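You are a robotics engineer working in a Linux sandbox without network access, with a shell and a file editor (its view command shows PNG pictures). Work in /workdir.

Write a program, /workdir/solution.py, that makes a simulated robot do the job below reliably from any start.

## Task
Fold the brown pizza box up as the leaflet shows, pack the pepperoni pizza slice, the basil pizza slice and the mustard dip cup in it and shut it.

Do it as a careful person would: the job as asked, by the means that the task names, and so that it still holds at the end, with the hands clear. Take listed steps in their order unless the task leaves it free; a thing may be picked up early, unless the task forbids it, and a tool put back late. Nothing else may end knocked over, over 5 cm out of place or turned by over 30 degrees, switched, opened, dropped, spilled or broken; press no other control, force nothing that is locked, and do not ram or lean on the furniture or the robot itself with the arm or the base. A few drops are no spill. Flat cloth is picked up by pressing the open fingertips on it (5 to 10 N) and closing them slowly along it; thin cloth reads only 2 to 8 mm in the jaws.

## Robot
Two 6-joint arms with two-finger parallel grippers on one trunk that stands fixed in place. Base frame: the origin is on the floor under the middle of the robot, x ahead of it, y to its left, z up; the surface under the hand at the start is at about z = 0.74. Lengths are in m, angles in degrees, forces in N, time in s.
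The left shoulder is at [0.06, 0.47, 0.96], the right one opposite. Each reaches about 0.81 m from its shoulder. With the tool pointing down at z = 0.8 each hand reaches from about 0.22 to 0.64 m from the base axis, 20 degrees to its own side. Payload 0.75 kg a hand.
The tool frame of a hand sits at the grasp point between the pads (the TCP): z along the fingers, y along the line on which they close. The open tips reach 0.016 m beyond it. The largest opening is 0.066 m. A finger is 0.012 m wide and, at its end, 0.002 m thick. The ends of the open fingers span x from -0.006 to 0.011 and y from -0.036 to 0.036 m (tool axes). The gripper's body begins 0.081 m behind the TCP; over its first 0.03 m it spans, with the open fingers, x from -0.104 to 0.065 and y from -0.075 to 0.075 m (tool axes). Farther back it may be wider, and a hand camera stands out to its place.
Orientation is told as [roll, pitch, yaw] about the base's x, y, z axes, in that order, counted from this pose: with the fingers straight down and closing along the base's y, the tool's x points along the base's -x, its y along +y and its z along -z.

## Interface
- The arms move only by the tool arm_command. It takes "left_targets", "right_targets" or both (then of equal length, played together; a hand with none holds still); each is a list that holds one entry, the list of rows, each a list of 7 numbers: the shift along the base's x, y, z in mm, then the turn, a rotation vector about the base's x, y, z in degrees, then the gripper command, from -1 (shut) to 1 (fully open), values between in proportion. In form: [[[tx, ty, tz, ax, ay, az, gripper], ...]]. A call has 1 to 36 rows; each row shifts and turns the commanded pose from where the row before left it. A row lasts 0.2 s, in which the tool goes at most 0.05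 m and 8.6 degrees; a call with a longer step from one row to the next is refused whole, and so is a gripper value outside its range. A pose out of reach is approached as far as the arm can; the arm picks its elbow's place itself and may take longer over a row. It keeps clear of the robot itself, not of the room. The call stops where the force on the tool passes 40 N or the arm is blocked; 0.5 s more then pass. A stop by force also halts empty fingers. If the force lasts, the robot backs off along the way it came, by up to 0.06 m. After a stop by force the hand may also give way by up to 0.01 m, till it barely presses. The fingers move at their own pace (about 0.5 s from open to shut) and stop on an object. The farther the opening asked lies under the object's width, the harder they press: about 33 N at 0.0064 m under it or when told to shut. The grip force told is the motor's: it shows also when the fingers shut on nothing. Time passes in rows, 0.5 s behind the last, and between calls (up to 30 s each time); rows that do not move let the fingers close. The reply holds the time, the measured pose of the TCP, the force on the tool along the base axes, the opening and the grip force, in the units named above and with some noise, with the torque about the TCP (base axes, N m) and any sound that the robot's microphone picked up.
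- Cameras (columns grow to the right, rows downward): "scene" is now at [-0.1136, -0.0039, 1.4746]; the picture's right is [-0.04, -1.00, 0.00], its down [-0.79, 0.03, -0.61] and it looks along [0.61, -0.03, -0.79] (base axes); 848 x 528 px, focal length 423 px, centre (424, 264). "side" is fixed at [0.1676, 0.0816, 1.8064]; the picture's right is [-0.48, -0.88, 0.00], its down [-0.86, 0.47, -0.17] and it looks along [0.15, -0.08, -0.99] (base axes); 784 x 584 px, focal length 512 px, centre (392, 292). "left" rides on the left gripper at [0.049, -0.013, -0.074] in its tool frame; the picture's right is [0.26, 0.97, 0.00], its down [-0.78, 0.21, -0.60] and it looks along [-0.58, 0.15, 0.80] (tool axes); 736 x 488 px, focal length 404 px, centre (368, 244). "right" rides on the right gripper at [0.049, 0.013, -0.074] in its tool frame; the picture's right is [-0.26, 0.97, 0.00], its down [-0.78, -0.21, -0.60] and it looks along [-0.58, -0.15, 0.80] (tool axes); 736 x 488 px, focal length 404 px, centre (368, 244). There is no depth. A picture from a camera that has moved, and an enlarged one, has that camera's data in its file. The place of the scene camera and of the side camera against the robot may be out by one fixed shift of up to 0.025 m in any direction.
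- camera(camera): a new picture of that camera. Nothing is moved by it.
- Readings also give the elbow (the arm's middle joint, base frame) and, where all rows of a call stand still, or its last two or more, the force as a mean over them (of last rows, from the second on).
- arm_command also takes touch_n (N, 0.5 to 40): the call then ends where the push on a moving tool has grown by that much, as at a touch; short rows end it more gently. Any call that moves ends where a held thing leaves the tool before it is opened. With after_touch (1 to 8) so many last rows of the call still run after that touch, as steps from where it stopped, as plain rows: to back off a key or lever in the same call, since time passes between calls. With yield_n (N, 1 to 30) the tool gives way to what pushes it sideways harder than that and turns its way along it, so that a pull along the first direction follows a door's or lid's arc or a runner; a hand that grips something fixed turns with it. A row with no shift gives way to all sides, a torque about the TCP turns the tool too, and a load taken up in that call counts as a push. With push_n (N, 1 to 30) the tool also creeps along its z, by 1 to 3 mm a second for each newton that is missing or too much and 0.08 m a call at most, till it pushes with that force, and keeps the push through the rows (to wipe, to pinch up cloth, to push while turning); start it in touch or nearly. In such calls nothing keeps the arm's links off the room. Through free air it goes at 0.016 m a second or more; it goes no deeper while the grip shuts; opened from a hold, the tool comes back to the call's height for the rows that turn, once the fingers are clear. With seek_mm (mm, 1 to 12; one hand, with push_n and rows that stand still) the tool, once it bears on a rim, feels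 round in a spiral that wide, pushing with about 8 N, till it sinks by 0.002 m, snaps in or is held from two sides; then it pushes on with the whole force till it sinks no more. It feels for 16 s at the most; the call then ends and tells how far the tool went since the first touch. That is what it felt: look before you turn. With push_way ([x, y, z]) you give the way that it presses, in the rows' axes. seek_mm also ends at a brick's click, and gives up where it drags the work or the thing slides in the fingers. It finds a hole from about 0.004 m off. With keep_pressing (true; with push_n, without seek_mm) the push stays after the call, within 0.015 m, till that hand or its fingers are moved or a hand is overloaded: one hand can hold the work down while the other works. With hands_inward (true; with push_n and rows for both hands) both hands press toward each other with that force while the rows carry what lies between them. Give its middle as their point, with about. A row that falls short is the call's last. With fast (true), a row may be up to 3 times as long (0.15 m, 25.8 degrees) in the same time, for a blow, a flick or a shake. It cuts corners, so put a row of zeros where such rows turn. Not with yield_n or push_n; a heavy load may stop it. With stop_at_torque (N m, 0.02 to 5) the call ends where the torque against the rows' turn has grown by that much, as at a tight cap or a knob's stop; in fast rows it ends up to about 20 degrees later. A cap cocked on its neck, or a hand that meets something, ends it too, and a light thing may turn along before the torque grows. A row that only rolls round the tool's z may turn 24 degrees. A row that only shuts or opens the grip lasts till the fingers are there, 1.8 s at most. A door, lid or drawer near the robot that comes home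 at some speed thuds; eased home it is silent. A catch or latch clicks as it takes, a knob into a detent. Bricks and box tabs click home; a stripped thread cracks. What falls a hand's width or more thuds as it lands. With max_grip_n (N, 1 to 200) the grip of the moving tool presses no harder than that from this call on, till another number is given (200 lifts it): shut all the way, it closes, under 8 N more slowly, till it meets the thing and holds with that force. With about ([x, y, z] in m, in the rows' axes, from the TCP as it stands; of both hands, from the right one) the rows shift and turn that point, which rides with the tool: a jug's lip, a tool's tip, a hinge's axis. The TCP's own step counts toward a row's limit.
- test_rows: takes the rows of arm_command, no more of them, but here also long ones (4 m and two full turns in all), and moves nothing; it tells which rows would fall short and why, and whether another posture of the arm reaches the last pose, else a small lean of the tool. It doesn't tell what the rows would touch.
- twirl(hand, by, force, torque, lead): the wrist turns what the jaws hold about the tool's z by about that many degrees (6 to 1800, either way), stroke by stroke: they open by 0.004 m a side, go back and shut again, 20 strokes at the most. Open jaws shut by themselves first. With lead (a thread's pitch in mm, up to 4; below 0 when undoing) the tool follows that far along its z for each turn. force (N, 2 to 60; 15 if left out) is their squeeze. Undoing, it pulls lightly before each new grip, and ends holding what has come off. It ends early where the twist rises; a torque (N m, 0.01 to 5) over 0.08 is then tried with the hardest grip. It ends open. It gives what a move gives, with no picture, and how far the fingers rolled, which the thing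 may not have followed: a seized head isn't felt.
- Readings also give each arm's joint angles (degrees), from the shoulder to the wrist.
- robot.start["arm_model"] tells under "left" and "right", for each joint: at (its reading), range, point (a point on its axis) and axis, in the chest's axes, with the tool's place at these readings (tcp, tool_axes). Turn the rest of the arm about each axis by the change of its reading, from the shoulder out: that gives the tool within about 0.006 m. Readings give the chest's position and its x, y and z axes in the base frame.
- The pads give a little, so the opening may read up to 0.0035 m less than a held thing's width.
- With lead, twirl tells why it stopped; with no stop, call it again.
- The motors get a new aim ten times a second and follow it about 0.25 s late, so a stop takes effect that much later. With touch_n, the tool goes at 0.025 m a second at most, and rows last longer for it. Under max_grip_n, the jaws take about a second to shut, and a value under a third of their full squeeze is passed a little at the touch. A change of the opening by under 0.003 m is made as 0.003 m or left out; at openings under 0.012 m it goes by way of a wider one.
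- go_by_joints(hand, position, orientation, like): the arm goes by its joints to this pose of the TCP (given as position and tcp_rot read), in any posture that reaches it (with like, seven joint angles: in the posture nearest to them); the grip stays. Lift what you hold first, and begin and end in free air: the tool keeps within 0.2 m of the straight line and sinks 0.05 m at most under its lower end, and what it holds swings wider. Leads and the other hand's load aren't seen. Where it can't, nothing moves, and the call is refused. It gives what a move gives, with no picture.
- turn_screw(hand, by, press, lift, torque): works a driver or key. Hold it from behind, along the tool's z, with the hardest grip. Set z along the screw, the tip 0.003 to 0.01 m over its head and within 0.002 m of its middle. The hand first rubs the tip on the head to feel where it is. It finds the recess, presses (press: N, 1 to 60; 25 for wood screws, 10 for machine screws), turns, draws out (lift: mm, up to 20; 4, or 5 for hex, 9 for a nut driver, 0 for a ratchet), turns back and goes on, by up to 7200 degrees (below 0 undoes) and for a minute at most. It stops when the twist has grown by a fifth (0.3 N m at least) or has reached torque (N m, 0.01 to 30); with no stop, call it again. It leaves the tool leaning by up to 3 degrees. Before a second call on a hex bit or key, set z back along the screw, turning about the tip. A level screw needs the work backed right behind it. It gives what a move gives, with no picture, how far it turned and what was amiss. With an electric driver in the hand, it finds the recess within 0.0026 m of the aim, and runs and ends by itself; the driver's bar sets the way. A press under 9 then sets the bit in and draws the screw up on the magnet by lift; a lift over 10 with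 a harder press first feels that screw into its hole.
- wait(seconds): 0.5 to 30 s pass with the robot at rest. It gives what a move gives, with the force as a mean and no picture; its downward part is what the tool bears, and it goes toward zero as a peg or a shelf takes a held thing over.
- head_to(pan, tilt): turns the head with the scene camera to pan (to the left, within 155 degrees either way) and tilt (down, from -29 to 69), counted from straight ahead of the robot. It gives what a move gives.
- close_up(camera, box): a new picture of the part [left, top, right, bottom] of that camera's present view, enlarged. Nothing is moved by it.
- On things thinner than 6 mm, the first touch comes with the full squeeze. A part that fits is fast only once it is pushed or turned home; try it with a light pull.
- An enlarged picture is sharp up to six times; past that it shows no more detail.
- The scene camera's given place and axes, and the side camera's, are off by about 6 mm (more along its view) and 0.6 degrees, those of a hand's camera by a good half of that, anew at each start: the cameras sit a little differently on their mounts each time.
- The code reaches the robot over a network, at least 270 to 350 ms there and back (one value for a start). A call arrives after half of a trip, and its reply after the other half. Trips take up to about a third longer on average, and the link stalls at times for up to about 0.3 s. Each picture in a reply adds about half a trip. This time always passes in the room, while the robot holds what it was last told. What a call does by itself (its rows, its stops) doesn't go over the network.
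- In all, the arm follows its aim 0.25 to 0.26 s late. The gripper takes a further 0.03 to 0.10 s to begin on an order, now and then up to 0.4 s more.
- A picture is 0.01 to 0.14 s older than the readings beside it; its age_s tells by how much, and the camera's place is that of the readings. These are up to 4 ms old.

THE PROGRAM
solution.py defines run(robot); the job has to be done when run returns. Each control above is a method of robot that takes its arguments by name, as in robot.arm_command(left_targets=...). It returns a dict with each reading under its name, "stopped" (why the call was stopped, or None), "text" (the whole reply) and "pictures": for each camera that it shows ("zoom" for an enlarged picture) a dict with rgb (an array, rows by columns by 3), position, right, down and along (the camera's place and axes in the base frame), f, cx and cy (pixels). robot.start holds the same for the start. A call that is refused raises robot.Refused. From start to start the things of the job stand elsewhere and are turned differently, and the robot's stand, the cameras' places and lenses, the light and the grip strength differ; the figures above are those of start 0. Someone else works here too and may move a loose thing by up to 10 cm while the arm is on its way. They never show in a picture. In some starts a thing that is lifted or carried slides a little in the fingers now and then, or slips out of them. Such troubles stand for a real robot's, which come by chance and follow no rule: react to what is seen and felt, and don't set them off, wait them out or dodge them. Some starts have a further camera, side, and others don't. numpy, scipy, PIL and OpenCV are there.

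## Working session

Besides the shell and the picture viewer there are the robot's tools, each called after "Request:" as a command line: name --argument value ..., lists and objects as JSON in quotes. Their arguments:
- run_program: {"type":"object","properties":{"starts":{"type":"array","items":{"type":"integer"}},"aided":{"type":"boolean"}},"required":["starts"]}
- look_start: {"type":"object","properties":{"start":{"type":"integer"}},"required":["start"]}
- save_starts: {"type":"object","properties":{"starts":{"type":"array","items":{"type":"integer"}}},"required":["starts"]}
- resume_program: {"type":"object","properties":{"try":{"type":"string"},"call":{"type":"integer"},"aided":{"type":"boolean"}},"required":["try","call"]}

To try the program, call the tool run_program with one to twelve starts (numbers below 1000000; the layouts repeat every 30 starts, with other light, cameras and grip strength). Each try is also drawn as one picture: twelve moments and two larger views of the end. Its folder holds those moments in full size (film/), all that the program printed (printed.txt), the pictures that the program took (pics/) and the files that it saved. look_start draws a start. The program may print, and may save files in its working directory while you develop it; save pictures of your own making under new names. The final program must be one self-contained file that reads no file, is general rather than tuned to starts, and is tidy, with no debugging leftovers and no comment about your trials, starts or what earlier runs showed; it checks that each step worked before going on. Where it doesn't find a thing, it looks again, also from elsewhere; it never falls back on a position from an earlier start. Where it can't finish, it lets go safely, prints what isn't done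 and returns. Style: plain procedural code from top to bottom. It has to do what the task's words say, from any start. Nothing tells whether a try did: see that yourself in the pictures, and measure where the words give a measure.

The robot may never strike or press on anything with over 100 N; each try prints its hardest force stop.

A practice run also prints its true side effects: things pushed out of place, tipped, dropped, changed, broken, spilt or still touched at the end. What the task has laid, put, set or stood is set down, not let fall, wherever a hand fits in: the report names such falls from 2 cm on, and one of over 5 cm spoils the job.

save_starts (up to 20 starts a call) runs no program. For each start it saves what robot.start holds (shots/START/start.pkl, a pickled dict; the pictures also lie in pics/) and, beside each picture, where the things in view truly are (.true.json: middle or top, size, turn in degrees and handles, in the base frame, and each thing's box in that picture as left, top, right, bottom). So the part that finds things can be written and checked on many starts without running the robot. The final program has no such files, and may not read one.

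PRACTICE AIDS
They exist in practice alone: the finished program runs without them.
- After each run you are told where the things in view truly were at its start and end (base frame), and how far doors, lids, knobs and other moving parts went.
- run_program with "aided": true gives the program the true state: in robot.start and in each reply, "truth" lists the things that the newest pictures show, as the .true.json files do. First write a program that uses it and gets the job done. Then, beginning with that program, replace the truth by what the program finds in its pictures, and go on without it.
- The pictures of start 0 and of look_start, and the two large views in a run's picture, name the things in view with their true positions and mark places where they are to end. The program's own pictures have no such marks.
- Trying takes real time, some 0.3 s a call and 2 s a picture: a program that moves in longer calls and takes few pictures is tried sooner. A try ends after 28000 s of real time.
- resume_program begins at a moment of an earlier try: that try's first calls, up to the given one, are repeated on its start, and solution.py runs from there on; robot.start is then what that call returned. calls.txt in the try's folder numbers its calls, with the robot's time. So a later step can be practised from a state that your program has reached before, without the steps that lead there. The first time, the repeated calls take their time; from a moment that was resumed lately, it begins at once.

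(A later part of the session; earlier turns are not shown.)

```bash
cd /workdir && sed -n 490,980p solution.py
```

```text
              (290, 330, 210, -30, 30, -60), (320, 250, 130, -30, -15, -60), (410, 170, 170, -30, -15, -180),
              (440, 210, 90, 30, 45, -150), (320, 330, 90, 30, 45, -90), (400, 170, 150, 0, 20, -45)]
# Doubt about an arm's joint zeros, its base's place, and its camera's place and tilt on the hand.
ARM_DOUBT = np.array([1, 1, 1, 2.5, 2.5, 2.5] + [2.5] * 6 + [0.3] * 3)
FIXED = 1e-3


def parked(hand):
    return base_pose([340, 500 * SIGN[hand], 990], -Z, Y, gap=OPEN)


def park(*hands):
    move({hand: parked(hand) for hand in hands}, free=True, pace=45)


def scene_view(points=None):
    """A picture from the head: all of it, or enlarged round these points of the base frame."""
    if points is None:
        view = picture('scene', S['robot'].camera(camera='scene'))
    else:
        pixels, size = project(S['scene'], points), np.array(S['scene']['warmth'].shape[::-1])
        box = np.r_[np.clip(pixels.min(0) - 12, 0, size - 30), np.clip(pixels.max(0) + 12, 30, size)]
        view = picture('scene', S['robot'].close_up(camera='scene', box=[int(b) for b in box]))
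    if 'scene' in S:
        view.update(at=S['scene']['at'], axes=S['scene']['axes'])
    return view


def card_view():
    return scene_view(to_world(np.concatenate(card_points(S['folds']), 1)[0]))


def align_head():
    """Correct the head camera's pose so that the flat blank shows where it is known to lie."""
    view = card_view()
    x, _, count = fit_card(view, [40] * 3 + [1, 1, 3], reaches=(60, 40, 25, 15, 8, 5, 4, 3))
    back = to_matrix(x[3:]).T
    S['scene'].update(at=S['origin'] + back @ (view['at'] - S['origin'] - x[:3]), axes=back @ view['axes'])
    return count > 130


def find_blank():
    """Find the flat blank, and which way round it lies, from the head."""
    for tilt in (55, 50, 62):
        S['reply'] = S['robot'].head_to(pan=0, tilt=tilt)
        S.pop('scene', None)
        S['scene'] = scene_view()
        results = []
        for S['mirror'] in (1, -1):
            results.append((*search_card(S['scene'], range(-60, 61, 2)), S['mirror']))
        _, S['origin'], S['yaw'], S['mirror'] = max(results, key=lambda result: result[0])
        if align_head():
            S['front hand'], S['lid hand'] = HANDS[::S['mirror']]
            return
    raise LookupError('the flat box was not found')


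def true_camera(hand, q, at, axes, errors):
    """Where a hand's camera really is, given its read pose and the arm's errors."""
    tcp, tool = forward(hand, q)[:2]
    real_tcp, real_tool = forward(hand, q + errors[:6])[:2]
    return (real_tcp + errors[6:9] + real_tool @ ((at - tcp) @ tool + errors[9:12]),
            real_tool @ to_matrix(errors[12:]) @ tool.T @ axes)


def hand_view(hand):
    """A picture from a hand, with its camera's true pose and, under read, the pose that the robot tells."""
    view = picture(hand, S['robot'].camera(camera=hand))
    read = hand, read_joints(hand), view['at'], view['axes']
    at, axes = true_camera(*read, S[hand]['errors'])
    return dict(view, at=at, axes=axes, read=read)


def sight_blank(hand):
    """The blank's pose in the frame of a hand's camera, and how well that is known."""
    view = hand_view(hand)
    x, information, count = fit_card(view, [25] * 3 + [5] * 3, reaches=(60, 40, 25, 15, 8, 5, 4, 3))
    spread = np.linalg.inv(information) + np.diag([0.4] * 3 + [0.08] * 3) ** 2
    return dict(read=view['read'], assumed=view['axes'], count=count, weight=np.linalg.inv(np.linalg.cholesky(spread)),
                origin=(S['origin'] + x[:3] - view['at']) @ view['axes'],
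                turn=view['axes'].T @ to_matrix(x[3:]) @ turn(Z, S['yaw']))


def fit_arms(sightings):
    """Fit both arms' errors and the blank's pose to the sightings. Returns each one's misfit."""
    def misses(x):
        errors, parts = dict(left=x[:15], right=x[15:30]), []
        for s in sightings:
            at, axes = true_camera(*s['read'], errors[s['read'][0]])
            shift = s['assumed'] @ ((np.r_[x[30:32], TABLE_Z] - at) @ axes - s['origin'])
            twist = s['assumed'] @ to_vector(axes.T @ turn(Z, x[32]) @ s['turn'].T)
            parts.append(s['weight'] @ np.r_[shift, twist])
        return np.r_[np.ravel(parts), x[:30] / np.tile(ARM_DOUBT, 2)]

    start = np.r_[S['left']['errors'], S['right']['errors'], S['origin'][:2], S['yaw']]
    fit = least_squares(misses, start, loss='soft_l1', f_scale=2.5, max_nfev=15, ftol=1e-4)
    S['origin'], S['yaw'] = np.r_[fit.x[30:32], TABLE_Z], fit.x[32]
    S['left']['errors'], S['right']['errors'] = fit.x[:15], fit.x[15:30]
    return np.linalg.norm(fit.fun[:-30].reshape(-1, 6), axis=1)


def calibrate():
    """Measure the arms' and the cameras' errors, with the flat blank as the target."""
    for _ in range(3):
        park(*HANDS)
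        find_blank()
        seen_at = S['origin'], S['yaw']
        dx, dy = np.clip(to_world(-86 * Y)[:2] - [410, 0], [-30, -50], [30, 50])
        sightings = []
        for number, (x, y, height, lean_x, lean_y, roll) in enumerate(VIEWPOINTS):
            move({hand: [base_pose([x + dx, s * y + dy, TABLE_Z + height], leaning(lean_x, s * lean_y),
                                   turn(Z, s * roll) @ Y), dict(rows=2)] for hand, s in SIGN.items()},
                 free=True, pace=45, spin=8.4)
            sightings += [sighting for sighting in map(sight_blank, HANDS) if sighting['count'] > 30]
            if number in (0, 1, 3):
                fit_arms(sightings)
        sound = (fit_arms(sightings) < 6).sum() >= 14
        park(*HANDS)
        measured_at, (S['origin'], S['yaw']) = (S['origin'], S['yaw']), seen_at
        x, _, count = fit_card(card_view(), [15, 15, FIXED, FIXED, FIXED, 4])
        S['origin'], S['yaw'] = measured_at
        if sound and count > 130 and length(x) < 1.5 and align_head():
            return
        for hand in HANDS:
            S[hand]['errors'] = np.zeros(15)
    raise LookupError('the cameras could not be calibrated on the flat box')


def find_table():
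    """The x of the table's near edge, or of the nearest part that the head sees, and the y of its two ends."""
    table = table_map(scene_view()) < COLD
    S['table edge'] = MAP_X[np.argmax(table[:, np.abs(MAP_Y[0]) < 600].mean(1) > 0.4), 0]
    across = table[(MAP_X[:, 0] > S['table edge']) & (MAP_X[:, 0] < 560)].mean(0) > 0.6
    S['table ends'] = MAP_Y[0, across][[0, -1]]


# ---------------------------------------------------------------- the slices and the cup

SLICES = ('pepperoni slice', 'basil slice')
CUP = 'dip cup'
ITEMS = (*SLICES, CUP)
FOOD_GRIP = 2.5
CARRY_HEIGHT = 36
WALL_CLEARANCE = 67
HANDOVER = np.array([-55, -135, 3.0])


def from_above(view, image, height):
    """An image of the view, redrawn from above at a height with one pixel for each mm."""
    x, y = np.meshgrid(np.arange(150.0, 900), np.arange(-700.0, 700))
    pixels = project(view, np.dstack([x, y, np.full(x.shape, TABLE_Z + height)])).astype(np.float32)
    return cv2.remap(image, pixels, None, cv2.INTER_LINEAR)


def patches(image, levels, size, fill):
    """The centres and headings of patches of a size that stand out at one of the levels, the best last."""
    found = []
    for level in levels:
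        for contour in cv2.findContours((image > level).astype(np.uint8), cv2.RETR_LIST, cv2.CHAIN_APPROX_SIMPLE)[0]:
            centre, sides, a = cv2.minAreaRect(contour)
            misfit = np.abs(np.sort(sides) - size).max()
            if misfit < 4 and abs(cv2.contourArea(cv2.convexHull(contour)) / np.prod(sides) - fill) < 0.06:
                found.append((misfit, np.array([centre[0] + 150, centre[1] - 700, TABLE_Z]),
                              a + 90 * (sides[1] > sides[0])))
    return [patch[1:] for patch in sorted(found, key=lambda patch: -patch[0])]


def spot_items(view):
    """The items in a view, by a slice's cheese, sauce and topping and by the label inside the cup's white rim."""
    found = {}
    red, green, blue = cv2.split(view['rgb'])
    cheese = from_above(view, green * (view['warmth'] > WARM), 20)
    redness = (red - green) / (red + green + 10)
    grid = np.array([[(x, y, 20) for x in range(-42, 43)] for y in range(-25, 26)])
    for centre, heading in patches(cheese, np.geomspace(60, 230, 16), (44, 97), 0.96):
        pixels = project(view, centre + grid @ turn(Z, heading).T)
        colour, brightness = sample(redness, pixels), sample(green, pixels)
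        colour -= np.median(colour[brightness >= np.percentile(brightness, 80)])
        sauce = np.median(colour[[0, 1, 2, -3, -2, -1]], 1).max()
        sausage, leaves = (colour[12:-12] > 0.12).mean(), (colour[12:-12] < -0.04).mean()
        if sauce > 0.1 and (sausage > 0.3 or leaves > 0.06):
            found[SLICES[int(sausage <= 0.3)]] = dict(centre=centre, heading=heading)
    ring = np.array([swung(X, Y, a) for a in range(0, 360, 30)])
    for centre, _ in patches(from_above(view, view['warmth'], 29), np.arange(0.1, 0.7, 0.05), (40, 40), 0.79):
        label, rim = (sample(blue, project(view, centre + 29 * Z + radius * ring)) for radius in (14, 23))
        if np.percentile(rim, 20) > 1.3 * np.median(label):
            found[CUP] = dict(centre=centre, heading=0.0)
    return found


def look_round(centre, half):
    """The items that the head sees in a square round a place on the table."""
    return spot_items(scene_view(centre + half * np.array([X + Y, X - Y, Y - X, -X - Y])))


def survey():
    """Look the table over for the items."""
    for y in (420, -420, 0):
        S['items'].update(look_round(np.array([470, y, TABLE_Z]), 260))


def find_item(name):
    """Look for an item where it was last seen, then all over the table with the arms out of the way."""
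    for attempt in range(4):
        if attempt == 2:
            park(*HANDS)
        if attempt > 0 or name not in S['items']:
            survey()
        found = look_round(S['items'][name]['centre'], 130) if name in S['items'] else {}
        S['items'].update(found)
        if name in found:
            return found[name]
    raise LookupError(f'the {name} was not found')


def strain(hand, waypoints):
    """How awkward the worst of these waypoints is for the arm; over 1 is out of its range."""
    worst = 0
    for waypoint in waypoints:
        q, miss = aim(hand, waypoint)[3:]
        worst = max(worst, miss, (80 - q[2]) / 55, abs(q[3]) / 110, (60 - q[4]) / 40, (q[4] - 70) / 50, abs(q[5]) / 165)
    return worst


def grip_pose(name, centre, heading, grip, lift=0, **more):
    """The waypoint for fingers that hold an item; grip is their pitch, their roll and their way round."""
    pitch, roll, way = grip
    along = turn(Z, heading) @ leaning(pitch, roll)
    held_at, overlap = (26, 15) if name == CUP else (12, 6 - 0.25 * abs(roll))
    return base_pose(centre + (held_at + lift) * Z + overlap * along, along, way * turn(Z, heading) @ Y, **more)


def choose_grip(hand, name, goal, headings, pitches, rolls):
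    """The easiest way to take an item and lay it at the goal: its heading at both ends and the grip."""
    item, options = S['items'][name], []
    for pitch, roll in sorted(((p, r) for p in pitches for r in rolls), key=lambda g: g[0] + 3 * abs(g[1])):
        for start in item['heading'] + np.arange(0, 360, 45 if name == CUP else 180):
            for end in [start + (heading - start + 180) % 360 - 180 for heading in headings] or [start]:
                for grip in ((pitch, roll, 1), (pitch, roll, -1)):
                    way = [grip_pose(name, item['centre'] + t * (goal - item['centre']), start + t * (end - start),
                                     grip, CARRY_HEIGHT * t) for t in (0, 1, 0.33, 0.67)]
                    if strain(hand, way[:2]) < 1:
                        options.append((max(0.75, strain(hand, way)) + abs(end - start) / 900, start, end, grip))
        if options and min(options)[0] < 0.9:
            break
    if not options or min(options)[0] > 1.2:
        raise RuntimeError(f'the {name} is out of reach')
    return min(options)[1:]


def holds_item(hand):
    """Whether the jaws stand open by an item's width; empty ones close slowly, so a narrow gap is read again."""
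    if read_gap(hand) < 44:
        pause(2)
    return 25 < read_gap(hand) < 58


def pick_up(hand, name, goal, *choices):
    """Come over an item, look at it from close by and lift it. Returns its heading at the goal and the grip."""
    centre = S['items'][name]['centre']
    start, end, grip = choose_grip(hand, name, goal, *choices)
    over, near = (grip_pose(name, centre, start, grip, lift, gap=OPEN) for lift in (75, 32))
    move({hand: [over, shifted(near, near['axes'][:, 0] * [28, 28, 0], pace=20), dict(rows=2)]}, free=True)
    item = spot_items(hand_view(hand)).get(name)
    if not item:
        move({hand: over}, free=True)
        item = find_item(name)
    twist = 0 if name == CUP else (item['heading'] - start + 90) % 180 - 90
    if length(item['centre'] - centre) > 30 or abs(twist) > 15:
        raise RuntimeError(f'the {name} has moved')
    over, near, down, up = (grip_pose(name, item['centre'], start + twist, grip, lift)
                            for lift in (50, 28, 0, CARRY_HEIGHT))
    move({hand: [over, near]}, free=True, pace=15)
    move({hand: [near, down, dict(rows=2), dict(gap=0), dict(rows=4)]}, pace=10, max_grip_n=FOOD_GRIP)
    S['load'] = hand, name, item['centre'], start + twist, grip
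    carry(hand, name, [dict(up, pace=15)])
    return end, grip


def carry(hand, name, waypoints):
    """Move a hand, and check that the item is still in it."""
    move({hand: waypoints}, free=True)
    if not holds_item(hand):
        raise RuntimeError(f'the {name} is not in the fingers')


def set_down(hand, name, goal, heading, grip, gap=OPEN):
    """Lower the held item, open the jaws and draw the fingers out."""
    near, down = (grip_pose(name, goal, heading, grip, lift) for lift in (8, 0))
    carry(hand, name, [dict(near, pace=15)])
    move({hand: [near, dict(down, pace=5), dict(rows=1), dict(gap=gap, rows=3)]})
    S['load'] = None
    move({hand: dict(shift=-80 * down['axes'][:, 2], pace=20)}, free=True)


def put_back():
    """Lay an item that is still in the fingers down where it was taken."""
    load, S['load'] = S['load'], None
    if load and holds_item(load[0]):
        hand = load[0]
        move({hand: [dict(shift=(WALL_CLEARANCE + 6 - tip(hand)[2]) * Z, gap=0),
                     grip_pose(*load[1:], WALL_CLEARANCE)]}, free=True)
        set_down(*load)


def shift_item(hand, name, goal):
    """Move an item to a place on the table or on the flat card."""
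    heading, grip = pick_up(hand, name, goal, [], (0, 15, 30, 45), (0, 8, -8, 15, -15))
    start = S['items'][name]['centre']
    corner = np.array([goal[0], start[1], TABLE_Z] if goal[0] < start[0] else [start[0], goal[1], TABLE_Z])
    carry(hand, name, [grip_pose(name, place, heading, grip, CARRY_HEIGHT) for place in (corner, goal)])
    set_down(hand, name, goal, heading, grip)
    park(hand)
    S['items'][name]['centre'] = goal * [1, 1, 0] + TABLE_Z * Z


def item_outline(name, centre):
    """Points round an item's base, were it to lie at this centre."""
    half = 26 if name == CUP else 52.5
    corners = np.array([(x, y, 0) for x in np.linspace(-half, half, 5) for y in (-26, 26)])
    return centre + corners @ turn(Z, S['items'][name]['heading']).T


def distance_between(points, area):
    """How far the nearest of the points lies outside an area's convex hull."""
    hull = cv2.convexHull(np.float32(area)[:, :2].copy())
    return min(-cv2.pointPolygonTest(hull, (float(x), float(y)), True) for x, y, _ in points)


def free_place(name, side, area):
    """A place for an item on one side of the table, with room round it and outside an area."""
    def merit(place):
        outline = item_outline(name, place)
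        room = min(distance_between(outline, area), outline[:, 0].min() - S['table edge'],
                   outline[:, 1].min() - S['table ends'][0], S['table ends'][1] - outline[:, 1].max(),
                   *[distance_between(outline, item_outline(other, item['centre'])) - 10
                     for other, item in S['items'].items() if other != name])
        return min(room, 45) - length(place - S['items'][name]['centre']) / 50

    return max((np.array([x, side * y, TABLE_Z]) for x in range(340, 561, 20) for y in range(380, 561, 20)), key=merit)


def clear_away(name, area):
    """Have the nearer hand lay an item clear of an area, unless it lies so and within easy reach."""
    for _ in range(8):
        centre = find_item(name)['centre']
        hand = HANDS[int(centre[1] < 0)]
        easy = length(centre[:2] - [60, 470 * SIGN[hand]]) < 545 and abs(centre[1]) > 250
        if easy and distance_between(item_outline(name, centre), area) > 20:
            return
        try_to(shift_item, hand, name, free_place(name, SIGN[hand], area))
    raise LookupError(f'the {name} could not be laid aside')


def fetch(name, area):
    """Bring an item to the front hand's side; from the other side it is handed on by way of the flat back wall."""
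    for _ in range(8):
        y = find_item(name)['centre'][1] * S['mirror']
        if y > 250:
            return clear_away(name, area)
        if y < -120:
            try_to(shift_item, S['lid hand'], name, to_world(HANDOVER))
        else:
            try_to(shift_item, S['front hand'], name, free_place(name, S['mirror'], area))
    raise LookupError(f'the {name} could not be fetched')


# ---------------------------------------------------------------- keeping track of the box, holding and moving it

SIDES = {'near': -1, 'far': 1}
HOME = (370, 15)
CARD_GRIP = 15
FULL_GRIP = 200


def station(side):
    """Where the box has to lie for work on its near or its far side; y counts towards the front hand."""
    return (max(395, S['table edge'] + 160), 40) if side == 'near' else (max(345, S['table edge'] + 70), 100)


def work_area():
    """The corners of the part of the table that the card and the fingers use while folding."""
    return np.array([(x + dx, (y + dy) * S['mirror'], TABLE_Z) for x, y in (station('near'), station('far'), HOME)
                     for dx, dy in ((-150, 215), (150, 215), (-150, -340), (150, -340), (-70, -410), (70, -410))])


def card_mask(view, folds):
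    return silhouette([project(view, to_world(points)) for points in card_points(folds)], view['warmth'].shape) > 0


def scan_fold(view, name):
    """Set a fold to the angle whose silhouette covers most card and least table, or else keep it."""
    evidence = (view['warmth'] > WARM).astype(int) - (view['warmth'] < COLD)
    scores = {a: evidence[card_mask(view, dict(S['folds'], **{name: a}))].sum() - 3 * abs(a - S['folds'][name])
              for a in [S['folds'][name], *range(-40 * ('ear' in name), 110, 5)]}
    S['folds'][name] = max(scores, key=scores.get)


def locate(*hinges):
    """Measure where the box lies and how far the named panels stand. Returns how far it has moved."""
    before, ends = (S['origin'], S['yaw'], dict(S['folds'])), to_world(np.array([-100 * Y, 100 * Y]))
    for _ in range(3):
        view = card_view()
        for scanned in (False, True):
            for name in hinges if scanned else ():
                scan_fold(view, name)
            x, _, count = fit_card(view, [10, 10, FIXED, FIXED, FIXED, 3] + [8] * len(hinges), hinges)
            S['origin'], S['yaw'] = S['origin'] + x[:3] * [1, 1, 0], S['yaw'] + x[5]
            S['folds'].update({name: S['folds'][name] + a for name, a in zip(hinges, x[6:])})
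        if count > 50 and (view['warmth'][card_mask(view, S['folds'])] < COLD).mean() < 0.05:
            return max(map(length, to_world(np.array([-100 * Y, 100 * Y])) - ends))
        _, S['origin'], S['yaw'] = search_card(scene_view(), before[1] + np.arange(-45, 46, 3))
    S['origin'], S['yaw'], S['folds'] = before
    raise RuntimeError('the box was not found')


def confirm_place(*hinges):
    """Check that the box still lies where it was last seen."""
    if locate(*hinges) > 10:
        raise RuntimeError('the box has moved')


def grounded(waypoint):
    """The waypoint raised so that the fingertip's lower corner lies at its height."""
    return shifted(waypoint, 6 * abs(waypoint['axes'][2, 0]) * Z)


def pressing(spot, bearing, lean, way=1):
    """Both open fingertips on the card, with the hand leaning towards a bearing from X."""
    back = swung(X, Y, bearing)
    return grounded(pose([*spot, 3], swung(-Z, -back, lean), way * np.sign(back[1]) * np.cross(back, Z), gap=OPEN))


def press(waypoints, force):
    """Come over the card, see that it hasn't moved, and press it down with each of these hands."""
    move({hand: [shifted(w, 110 * Z), shifted(w, 20 * Z)] for hand, w in waypoints.items()}, free=True)
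    confirm_place()
    move({hand: [shifted(w, 12 * Z), shifted(w, 4 * Z, pace=4), shifted(w, -Z, pace=3),
                 shifted(w, -Z, force=-force * Z, rows=2)] for hand, w in waypoints.items()})


def hold(role, spot, force, way=1):
    """Hold the box's floor down with one hand, so that the other can work."""
    press({S[role]: pressing(spot, 90 if role == 'front hand' else -90, 29, way)}, force)
    S['holder'] = S[role], force
    locate()


def work(hand, waypoints, rows=2, **options):
    """Move a hand by so many rows a waypoint while the holding hand braces against its push."""
    holder, force = S['holder']
    waypoints = [dict(dict(rows=rows), **waypoint) for waypoint in waypoints]
    braces = [dict(force=w.get('force', Z) * [-0.5, -0.5, 0] - force * Z, rows=w['rows']) for w in waypoints]
    move({hand: waypoints, holder: braces}, pace=99, **options)


def let_go():
    """Ease off, lift the hands clear and park them; a holding hand goes last."""
    holder, S['holder'] = S['holder'] and S['holder'][0], None
    for hands in ([hand for hand in HANDS if hand != holder], [holder] if holder else []):
        if hands:
            move({hand: [dict(shift=Z, rows=2, gap=max(S[hand]['gap'], 30)),
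                         dict(shift=max(0, 130 - tip(hand)[2]) * Z, pace=25), dict(parked(hand), pace=45)]
                  for hand in hands}, free=True)


def try_to(step, *arguments):
    """Do a step and pass on its verdict; where it goes wrong, say why and free the hands."""
    try:
        return step(*arguments)
    except (RuntimeError, S['robot'].Refused) as trouble:
        print(f'Starting this step again: {trouble}.')
        free_hands()


def free_hands():
    """Set down what is held and park both hands."""
    for _ in range(3):
        try:
            put_back()
            return let_go()
        except (RuntimeError, S['robot'].Refused) as trouble:
            print(f'While freeing the hands: {trouble}.')


def dragged(waypoint, shift, twist):
    """Where a waypoint on the card gets to when the card is turned and shifted."""
    step = turn(Z, twist)
    return dict(waypoint, p=step @ waypoint['p'] + shift, axes=step @ waypoint['axes'])
```

```bash
cd /workdir && sed -n 980,1460p solution.py
```

```text
def drag(shift, twist):
    """Slide and turn the card a little, with a hand on its floor and one on its lid."""
    spots = {S['front hand']: [20] + [120, 170] * int(S['folds']['far front ear'] < 20),
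             S['lid hand']: [-200, -250, -300]}
    waypoints = {}
    for hand, ys in spots.items():
        side = 1 if hand == S['front hand'] else -1
        options = [pressing((0, y), side * bearing, lean)
                   for lean, bearing in ((12, 90), (25, 90), (25, 125), (36, 125)) for y in ys]
        costs = [max(0.75, strain(hand, [w, dragged(w, shift, twist), shifted(w, 110 * Z)]))
                 + (to_world(w['p'])[0] < S['table edge'] + 40) for w in options]
        if min(costs) < 1:
            waypoints[hand] = options[np.argmin(costs)]
    if not waypoints:
        raise RuntimeError('the box is out of reach')
    if len(waypoints) == 1 and (length(shift) > 30 or S['lid hand'] in waypoints):
        twist = 0
    corners = np.concatenate(card_points(S['folds']), 1)[0]
    swept = to_world(np.r_[corners, corners @ turn(Z, twist).T + shift])
    for name, item in list(S['items'].items()):
        if distance_between(item_outline(name, item['centre']), swept) < 15:
            clear_away(name, np.r_[swept, work_area()])
    press(waypoints, 9)
    paths = {}
    for hand, waypoint in waypoints.items():
        start = placed(waypoint, tip(hand) - Z)
        lead = dragged(start, shift, twist)['p'] - start['p']
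        force = 4.5 * lead / max(5, length(lead)) - 9 * Z
        paths[hand] = [dict(dragged(start, t * shift, t * twist), force=force, rows=4) for t in (0.25, 0.5, 0.75, 1)]
    move(paths)
    ends = {hand: placed(path[-1], tip(hand), rows=2) for hand, path in paths.items()}
    move({hand: [dict(end, force=-9 * Z), dict(end, force=0 * Z)] for hand, end in ends.items()})
    S['origin'], S['yaw'] = to_world(shift), S['yaw'] + twist * S['mirror']


def tow(shift, twist):
    """Slide and turn the box a little, holding it by its locked front wall."""
    hand = S['front hand']
    grip = min((pose([0, 95.5, 33], -Z, way * Y) for way in (1, -1)),
               key=lambda w: strain(hand, [w, dragged(w, shift, twist)]))
    move({hand: [shifted(grip, 110 * Z, gap=50), shifted(grip, 40 * Z)]}, free=True)
    confirm_place()
    move({hand: [dict(grip, pace=15), dict(gap=0), dict(rows=4)]}, max_grip_n=CARD_GRIP)
    move({hand: [dragged(grip, t * shift, t * twist) for t in (0.25, 0.5, 0.75, 1)] + [dict(gap=40, rows=3)]}, pace=12)
    S['origin'], S['yaw'] = to_world(shift), S['yaw'] + twist * S['mirror']


def bring(x, y):
    """Bring the box to a place where the hands reach what is to be done."""
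    goal = np.array([x, y * S['mirror'], TABLE_Z])
    for attempt in range(7):
        locate()
        distance = length(goal - S['origin'])
        if distance < 10 + 2 * attempt and abs(S['yaw']) < 4 + attempt:
            return
        slide = tow if S['locked'] else drag
        slide(to_box(goal) * 110 / max(110, distance), -np.clip(S['yaw'], -30, 30) * S['mirror'])
        let_go()
    raise RuntimeError('the box could not be moved into place')


# ---------------------------------------------------------------- folding

def astride(out, tilt, edge, lean, skew, way=1):
    """An open hand over a panel's edge, with the outer finger lower than the inner by a tilt.

    The hand leans along the edge and is skewed, so that only a corner of that finger meets the card.
    """
    outward = swung(out, edge, skew)
    across, along = swung(outward, -Z, tilt), swung(-Z, -outward, tilt)
    sideways = np.cross(across, along)
    return pose(0 * Z, swung(along, -sideways * np.sign(sideways @ edge), lean), way * across, finger=way, gap=OPEN)


def engage(hand, edge, out, grip, push):
    """Set the outer fingertip on the table beside a panel's edge and push it against that edge."""
    down = grounded(placed(grip, edge + 6 * out))
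    move({hand: [shifted(down, max(25, min(70, tip(hand)[2])) * Z), shifted(down, 8 * Z)]}, free=True)
    work(hand, [shifted(down, 4 * Z, rows=1), shifted(down, -Z), shifted(down, -Z, force=-5 * Z, rows=1)])
    against = placed(grip, edge + out + min(down['p'][2], tip(hand)[2]) * Z)
    work(hand, [dict(against, force=-6 * out - 3 * Z), dict(against, force=-push * out - (3 + 3 * (out[0] > 0)) * Z)])


def prise(hand, name, hinge, out, width, grip, push, lift, top):
    """Raise a flat panel by friction on its cut edge, till it stays off the table and a finger fits under it."""
    def arc(a, push=0, lift=0):
        radial = swung(out, Z, a)
        return placed(grip, pivot + width * radial, force=min(a / 13, 1) * lift * swung(Z, -out, a) - push * radial)

    angles = [0, 0.3, 0.7, 1.5, 2.5, *range(4, top + 1, 2)] if width > 200 else [0, 1, *range(3, top + 1, 3)]
    for _ in range(10):
        if S['folds'][name] > 4:
            return
        engage(hand, hinge + width * out, out, grip, push)
        pivot = tip(hand) - width * out
        work(hand, [arc(a, push, lift) for a in angles], 1)
        work(hand, [arc(top)] + [shifted(arc(top * (1 - t * width / 460)), 16 * t * out) for t in (0.3, 0.6, 1)])
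        locate(name)
    if S['folds'][name] <= 4:
        raise RuntimeError(f'the {name} could not be lifted off the table')


def fold_side(side):
    """Fold a side wall well past upright and hold it there, so that it springs back to upright."""
    hand, name, s = S['front hand'], side + ' side', SIDES[side]
    out, tilt, lean = s * X, 7.5 - s / 2, 9 + s
    bring(*station(side))
    hold('lid hand', (-22 * s, -15), 17.5)
    prise(hand, name, 94 * out + 5 * Y, out, 48, astride(out, tilt, Y, lean, 10, -s), 10.5 - s / 2, 4.5, 27)
    grip, hinge = astride(out, tilt + 3, Y, lean, 0, -s), 94 * out + 60 * Y + 1.5 * Z
    engage(hand, 142 * out + 60 * Y, out, grip, 6)

    def arc(a, strength=1):
        upright, overlap = np.interp(a, [70, 85], [0, 1]), np.interp(a, [50, 80, 130], [8, 10, 12])
        p = hinge + (48 - overlap * upright) * swung(out, Z, a) - 1.5 * swung(Z, -out, a)
        force = strength * np.interp(a, [12, 25, 60], [7, 8, 5.5]) * swung(-out, Z, min(15, 90 - a))
        return placed(grip, p + overlap * (1 - upright) * grip['axes'][:, 2], force=force)

    work(hand, [arc(a) for a in (*range(14, 47, 4), *range(50, 76, 5), *np.linspace(80, 135, 8))], 1)
    strength = 1.4
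    for _ in range(7):
        work(hand, [arc(153, strength)], 1)
        pause(2)
        reached = tip(hand) - hinge
        strength += np.clip(0.06 * (148.5 - angle(reached[2], reached @ out)), -0.2, 0.2)
    work(hand, [arc(135)] + [arc(130 - 65 * t, 1 - t) for t in np.linspace(0, 1, 6)], 1)
    let_go()
    splayed = {f'{side} front ear': -25, f'{side} back ear': -25}
    S['folds'].update({name: 87, **splayed})
    locate(name, *splayed)
    S['folds'][name] = min(S['folds'][name], 89)
    return S['folds'][name] > 78


def pinch_and_bend(hand, approach, bend, seconds, retreat, force):
    """Pinch a small panel, bend it along the waypoints, hold it and ease it back. Tells whether it stayed pinched."""
    move({hand: [*approach, dict(bend[0], gap=approach[-1]['gap'], pace=15)]}, free=True)
    move({hand: dict(bend[0], gap=0, rows=3)}, max_grip_n=force)
    move({hand: bend[1:]}, spin=8.4)
    if seconds:
        pause(seconds)
    pinched = read_gap(hand) > 1
    move({hand: retreat}, free=True, spin=8.4)
    let_go()
    return pinched


def fold_ear(side, end):
    """Turn an ear of a side wall in across the box."""
    name, s, e = f'{side} {end} ear', SIDES[side], 1 if end == 'front' else -1
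    if end == 'front':
        bring(*(station(side) if side == 'far' else (372, 70)))
        hold('lid hand', (0, -25), 12)
    else:
        bring(*HOME)
        hold('front hand', (0, 25), 12, -1)
    up, inward = swung(s * X, Z, S['folds'][side + ' side']), swung(Z, -s * X, S['folds'][side + ' side'])
    hinge = np.array([94 * s, 95.5 * e, 1.5])
    bend = [pose(hinge + 32 * up + 44 * swung(e * Y, inward, a), -up, swung(-e * inward, Y, a))
            for a in np.linspace(-4, 163, 22)]
    splayed = 44 * (swung(e * Y, inward, np.clip(S['folds'][name], -45, 0)) - e * Y)
    approach = [shifted(bend[0], height * Z + splayed, gap=50, pace=pace) for height, pace in ((45, 35), (0, 15))]
    retreat = [*bend[:11:-1], dict(bend[12], gap=30, rows=2), dict(shift=50 * Z)]
    pinched = pinch_and_bend(S['front hand' if end == 'front' else 'lid hand'], approach, bend, 0, retreat, CARD_GRIP)
    S['folds'][name] = 86
    locate(name)
    return pinched and S['folds'][name] > 60


def fold_front():
    """Raise the front wall, roll its inner half over the ears and press the tabs home."""
    hand, hinge = S['front hand'], 99 * Y + 1.5 * Z
    bring(*HOME)
    hold('lid hand', (0, -30), 14)
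    prise(hand, 'front wall', 99 * Y, Y, 100.7, astride(Y, 8, X, 3, 6), 8, 2, 30)
    grip = astride(Y, 10, X, 3, 0)
    engage(hand, 197 * Y, Y, grip, 3)

    def arc(a, strength=1):
        upright = np.interp(a, [65, 85], [0, 1])
        p = hinge + (100.7 - 15 * upright) * swung(Y, Z, a) - 1.5 * swung(Z, -Y, a)
        force = strength * np.interp(a, [25, 60], [4, 2.2]) * swung(-Y, Z, min(15, 90 - a))
        return placed(grip, p + 12 * (1 - upright) * grip['axes'][:, 2], force=force,
                      gap=np.interp(a, [50, 90], [OPEN, 30]))

    def between(inner, outer, force=(0, 0)):
        """The two fingertips at these places (Y, Z), on either side of the wall."""
        span = np.array([0, *outer]) - [0, *inner]
        return pose([0, *inner], np.cross(span, X), span, finger=-1, gap=length(span) - 2, force=np.array([0, *force]))

    def behind(y, z, force=(0, 0)):
        return between((y, z), (y + 49, z - 34), force)

    def pinching(lean, height, gap=0):
        return pose([0, 95.5, height], leaning(0, lean), Y, gap=gap, force=-2 * Z)

    # Break the wall's crease in.
    work(hand, [arc(a) for a in (*range(9, 46, 4), *range(50, 91, 5))], 1)
    work(hand, [arc(70, 0.5), arc(55, 0.2), arc(40, 0), shifted(arc(40, 0), 12 * Y)])
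    # Raise it from behind, and roll its upper half in while the other finger backs the wall.
    move({hand: [dict(shift=10 * Y + 45 * Z), behind(195, 105), behind(192, 58)]}, free=True, max_grip_n=FULL_GRIP)
    work(hand, [behind(99 + 88 * cos(a), 2 + 88 * sin(a), (-1.5, 0.5)) for a in range(45, 91, 5)], 1)
    S['clicks'] = 0
    work(hand, [between((82, 83), (130, 50), (-1, -1)), between((70, 70), (112, 38), (-1, -2)),
                between((66, 57), (106, 33), (-1, -3.5)), between((66, 44), (102, 28), (-1, -5)),
                between((66, 32), (101, 24), (-1, -5))], 4)
    # Pinch both halves together and rock them till the two tabs click into the floor.
    for _ in range(4):
        for push in (2, 4, 6, 8, 10):
            work(hand, [between((72, 12), (101, 12), (-1, -push))], 4)
            height = tip(hand)[2]
            if height < 13:
                break
        work(hand, [pinching(lean, height) for lean in (0, 0, 0, 8, 16, 8, 0, -8, 0)], 3)
        work(hand, [pinching(0, height, 30)], 3)
        if S['clicks'] >= 2:
            break
    # Press the wall's top down.
    seat = pose([0, 96, 51], -Z, X, gap=OPEN)
    move({hand: [dict(shift=70 * Z), shifted(seat, 30 * Z), shifted(seat, 8 * Z)]}, free=True)
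    move({hand: [shifted(seat, 2 * Z, rows=2), dict(seat, force=-15 * Z, rows=3), dict(rows=3, force=-15 * Z)]})
    move({hand: dict(seat, rows=2)})
    let_go()
    S['folds'].update({'front wall': 90, 'wall top': 90, 'inner wall': 90})
    locate('front wall')
    S['locked'] = S['folds']['front wall'] > 80
    return S['locked']


def rising(a):
    """The direction from a hinge of the lid towards the flap, when that part is raised by a."""
    return swung(-Y, Z, a)


def on_lid(wall, lid, distance):
    """The point at a distance from the lid's hinge, with the back wall and the lid folded so far."""
    return -99 * Y + 1.5 * Z + 48 * rising(wall) + distance * rising(wall + lid)


def lid_angles():
    return S['folds']['back wall'], S['folds']['lid']


def fold_back():
    """Raise the back wall with the lid and hold it upright, to break in both creases."""
    hand, width = S['lid hand'], 275.5
    bring(*HOME)
    hold('front hand', (0, 25), 10, -1)
    if S['folds']['back wall'] < 10:
        prise(hand, 'lid', -99 * Y, -Y, width, astride(-Y, 8, X, 3, 6, -1), 5, 1, 34)
        grip = astride(-Y, 20, X, 3, 0, -1)

        def arc(a):
            upright = np.interp(a, [45, 75], [0, 1])
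            p = -99 * Y + 1.5 * Z + (width - 18 * upright) * rising(a) - 1.5 * rising(a + 90)
            force = rising(a + 90) + 2 * (1 - upright) * Y
            return placed(grip, p + 14 * (1 - upright) * grip['axes'][:, 2], force=force)

        move({hand: [dict(shift=-25 * Y), placed(grip, -(111 + width) * Y + 2 * Z)]}, free=True)
        work(hand, [arc(a) for a in (*range(4, 46, 3), *range(48, 97, 3))], 1)
        pause(10)
        work(hand, [arc(a) for a in range(92, 55, -4)] + [shifted(arc(52), -25 * Y, force=0 * Z, rows=3)], 1)
        move({hand: dict(shift=50 * Z)}, free=True)
        S['folds'].update({'back wall': 31, 'lid': 12})
        locate('back wall', 'lid')
    if S['folds']['back wall'] < 10:
        return False

    def behind(wall, lid, clear=0):
        """A fingertip on the outside of the flap."""
        p = on_lid(wall, lid, 188) + 22 * rising(wall + lid + 4) - (clear + 2) * rising(wall + lid + 90)
        return pose(p, leaning(0, -25), Y, finger=1, gap=30)

    wall, lid = lid_angles()
    way = [behind(wall + (90 - wall) * t, lid + (24 - lid) * t) for t in np.linspace(0.1, 1, 10)]
    way += [behind(90, a) for a in (30, 35, 40)]
    start = behind(wall, lid, 30)
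    move({hand: [shifted(start, 40 * Z - 20 * Y), start, behind(wall, lid, 5)]}, free=True)
    move({hand: way})
    pause(10)
    move({hand: way[:0:-1] + [shifted(way[0], 70 * Z - 10 * Y)]}, free=True)
    let_go()
    S['folds'].update({'back wall': 41, 'lid': 17})
    locate('back wall', 'lid')
    return sum(lid_angles()) > 45


def hold_for_lid():
    """Hold the box down for work on its lid. Returns how the back wall and the lid stand."""
    bring(*HOME)
    hold('front hand', (0, 25), 17)
    locate('back wall', 'lid')
    return lid_angles()


def fold_wing(side):
    """Fold one of the lid's wings in."""
    wall, lid = hold_for_lid()
    name, out, up, inward = side + ' wing', SIDES[side] * X, rising(wall + lid), rising(wall + lid + 90)
    hinge = on_lid(wall, lid, 159) + 89.5 * out

    def grip(a):
        radial = swung(out, inward, a)
        return pose(hinge + 28 * radial, swung(-up, -radial, np.interp(a, [50, 130], [0, 35])), swung(inward, -out, a))

    bend = [grip(a) for a in np.linspace(0, 150, 21)]
    approach = [shifted(bend[0], distance * up, gap=46) for distance in (110, 30)]
    retreat = [dict(bend[12], gap=24, rows=2), shifted(bend[12], 100 * up + 15 * inward)]
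    pinched = pinch_and_bend(S['lid hand'], approach, bend, 10, bend[:11:-1] + retreat, FULL_GRIP)
    S['folds'][name] = 88
    locate('back wall', 'lid', name)
    return pinched and S['folds'][name] > 60


def fold_flap():
    """Fold the lid's front flap in."""
    def sweep(*stages):
        steps = [np.linspace(a, b, int(np.abs(np.subtract(b, a)).sum() / 9) + 2)[1:]
                 for a, b in zip(stages, stages[1:])]
        return [grip(*stage) for stage in np.concatenate(steps)]

    def grip(wall, lid, flap, skew):
        out = rising(wall + lid + flap)
        return pose(on_lid(wall, lid, 188) + 17 * out, swung(-out, X, skew), rising(wall + lid + flap + 90))

    wall, lid = hold_for_lid()
    start, top = (wall, lid, S['folds']['flap'], 5), (24, 6, 130, 25)
    bend, back = [grip(*start)] + sweep(start, (wall, lid, 60, 20), top), sweep(top, (44, 18, 70, 25))
    retreat = [dict(back[-1], gap=50, rows=2), shifted(back[-1], 50 * rising(132)),
               shifted(bend[0], 110 * rising(wall + lid) + 40 * Z, gap=OPEN)]
    approach = [shifted(bend[0], 70 * rising(sum(start[:3])), gap=60)]
    pinched = pinch_and_bend(S['lid hand'], approach, bend, 8, back + retreat, FULL_GRIP)
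    S['folds'].update({'back wall': 32, 'lid': 16, 'flap': 74})
    locate('back wall', 'lid', 'flap')
    return pinched and S['folds']['flap'] > 55


# ---------------------------------------------------------------- packing and shutting

PLACES = {SLICES[0]: np.array([34, 24, 3.0]), SLICES[1]: np.array([-34, 24, 3.0]), CUP: np.array([0, -58, 3.0])}


def unpacked():
    """The items that are not seen to lie on the floor of the box, about at their places."""
    locate()
    found = look_round(S['origin'], 150)
    S['items'].update(found)
    return [name for name in ITEMS
            if name not in found or np.abs(to_box(found[name]['centre']) - PLACES[name]).max() > 15]


def pack(name):
    """Carry an item low to the front wall, lift it over and set it down in its place."""
    hand = S['front hand']
    bring(*HOME)
    inside = np.abs(to_box(find_item(name)['centre'])).max() < 100
    if not inside:
        fetch(name, work_area())
    heading, grip = pick_up(hand, name, to_world(PLACES[name]), [S['yaw'] + 90, S['yaw'] - 90], (0, 15), (0,))
    gate = PLACES[name] * [1, 0, 0] + 175 * Y
    if not inside:
        carry(hand, name, [grip_pose(name, to_world(gate), heading, grip, CARRY_HEIGHT)])
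    confirm_place()
    over = grip_pose(name, to_world(PLACES[name]), heading, grip, CARRY_HEIGHT if inside else WALL_CLEARANCE - 3)
    carry(hand, name, [over] if inside else [grip_pose(name, to_world(gate), heading, grip, WALL_CLEARANCE), over])
    set_down(hand, name, to_world(PLACES[name]), heading, grip, 59)
    let_go()


def pack_items():
    """Pack the items in their order, till all are seen in their places."""
    for _ in range(8):
        missing = unpacked()
        if not missing:
            return True
        try_to(pack, missing[0])


def shut():
    """Bring the lid over with one hand, and tuck its flap in and press it home with the other."""
    front, rear = S['front hand'], S['lid hand']
    bring(*HOME)
    anchor = pose([0, 103, 30], leaning(0, 42), Y, finger=-1, gap=4)
    move({front: [shifted(anchor, 25 * Y + 90 * Z), shifted(anchor, 15 * Y)]}, free=True)
    confirm_place('back wall', 'lid')
    move({front: [shifted(anchor, 15 * Y), dict(anchor, pace=5)]}, free=True)
    wall, lid = lid_angles()

    def behind(wall, lid, distance, clear=0, force=0, **more):
        """The rear hand's fingertip on the outside of the lid, at a distance from its hinge."""
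        normal, along = rising(wall + lid + 90), leaning(0, -np.interp(wall + lid, [110, 150], [50, 34]))
        return pose(on_lid(wall, lid, distance) - (clear + 2) * normal, along, Y,
                    finger=1, force=force * normal, **more)

    def on_top(lid, distance, lean=33, clear=0, force=(0, 0), **more):
        """One of the front hand's fingertips on the lid, with the other before the flap."""
        normal = rising(180 + lid)
        return pose(on_lid(90, lid, distance) - (clear + 2) * normal, swung(normal, -rising(90 + lid), lean), Y,
                    finger=-1, gap=44, force=np.array([0, *force]), **more)

    # The rear hand raises the back wall and brings the lid over, while the front hand keeps the box from sliding.
    if wall + lid < 70:
        distance, stages = 175, [(wall + 12, lid + 4, 165), (wall + 26, lid + 7, 140), (72, 26, 100), (82, 28, 70)]
    else:
        distance, stages = np.interp(wall + lid, [70, 125], [140, 55]), []
    stages += [stage for stage in ((90, 33, 55, 0, 1), (90, 45, 50, 0, 2)) if 90 + stage[1] > wall + lid]
    start = behind(wall, lid, distance, 28, gap=OPEN)
    move({rear: [shifted(start, 60 * (Z - Y)), shifted(start, -20 * Y), start]}, free=True)
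    move({rear: [behind(wall, lid, distance - 3, 8), *[behind(*stage) for stage in stages],
                 behind(90, 55, 48, 0, 2.5, rows=3), behind(90, 63, 48, 0, 3, rows=3),
                 behind(90, 63, 48, 0, 3, gap=52, rows=3)]}, pace=12)
    # The front hand tucks the flap in behind the front wall and presses the lid home.
    move({front: [shifted(anchor, 30 * Y), shifted(anchor, 45 * Y + 130 * Z), on_top(63, 166, clear=45)]}, free=True)
    move({front: [on_top(63, 166, clear=5), on_top(68, 166), on_top(75, 166, force=(0, -1))]}, pace=10)
    move({front: [on_top(*stage, force=force, rows=4) for *stage, force in (
        (75, 155, (-2, -1)), (75, 146, (-4, -1)), (78, 146, (-4, -1)), (81, 146, (-4, -1.5)),
        (82, 153, 20, (-1, -2)), (84, 156, 5, (0, -2)), (89, 156, -5, (0, -2)), (91, 156, -8, (0, -4)))]})
    pause(12)
    move({rear: [dict(rows=2), dict(shift=10 * Z - 15 * Y, pace=5), dict(shift=80 * Z - 60 * Y)]}, free=True)
    move({front: [dict(rows=2), dict(shift=20 * Z, pace=4)]}, free=True)
    let_go()
    pause(5)
    S['folds'].update({'back wall': 90, 'lid': 90, 'flap': 90})
    locate('lid')
    scan_fold(card_view(), 'lid')
    return S['folds']['lid'] > 86


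# ---------------------------------------------------------------- the job

def look_about():
    """Find the blank, the table's edges and the items."""
    calibrate()
    find_table()
    survey()
    return True


def make_room():
    """Lay the blank square before the robot, and the items on the front hand's side of it."""
    bring(station('near')[0], 100)
    for name in ITEMS:
        if find_item(name)['centre'][1] * S['mirror'] > 0:
            clear_away(name, work_area())
    for name in ITEMS:
        fetch(name, work_area())
    return True


STEPS = [
    ('find the blank and the items', look_about),
    ('make room for the folding', make_room),
    *[(f'fold the {side} side wall', fold_side, side) for side in ('near', 'far')],
    *[(f'fold the {side} {end} ear', fold_ear, side, end) for end in ('front', 'back') for side in ('far', 'near')],
    ('fold and lock the front wall', fold_front),
    ('raise the back wall', fold_back),
    *[(f'fold the {side} wing of the lid', fold_wing, side) for side in ('far', 'near')],
    ('fold the flap of the lid', fold_flap),
    ('pack the slices and the cup', pack_items),
    ('shut the box', shut),
]


def run(robot):
    connect(robot)
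    for number, (_, step, *arguments) in enumerate(STEPS):
        try:
            if not any(try_to(step, *arguments) for _ in range(5)):
                raise LookupError('a step failed every time')
        except (LookupError, ValueError) as trouble:
            free_hands()
            print(f'Giving up, as {trouble}. Not done:', '; '.join(name for name, *_ in STEPS[number:]))
            return
    print('The box is folded, packed and shut.')
```

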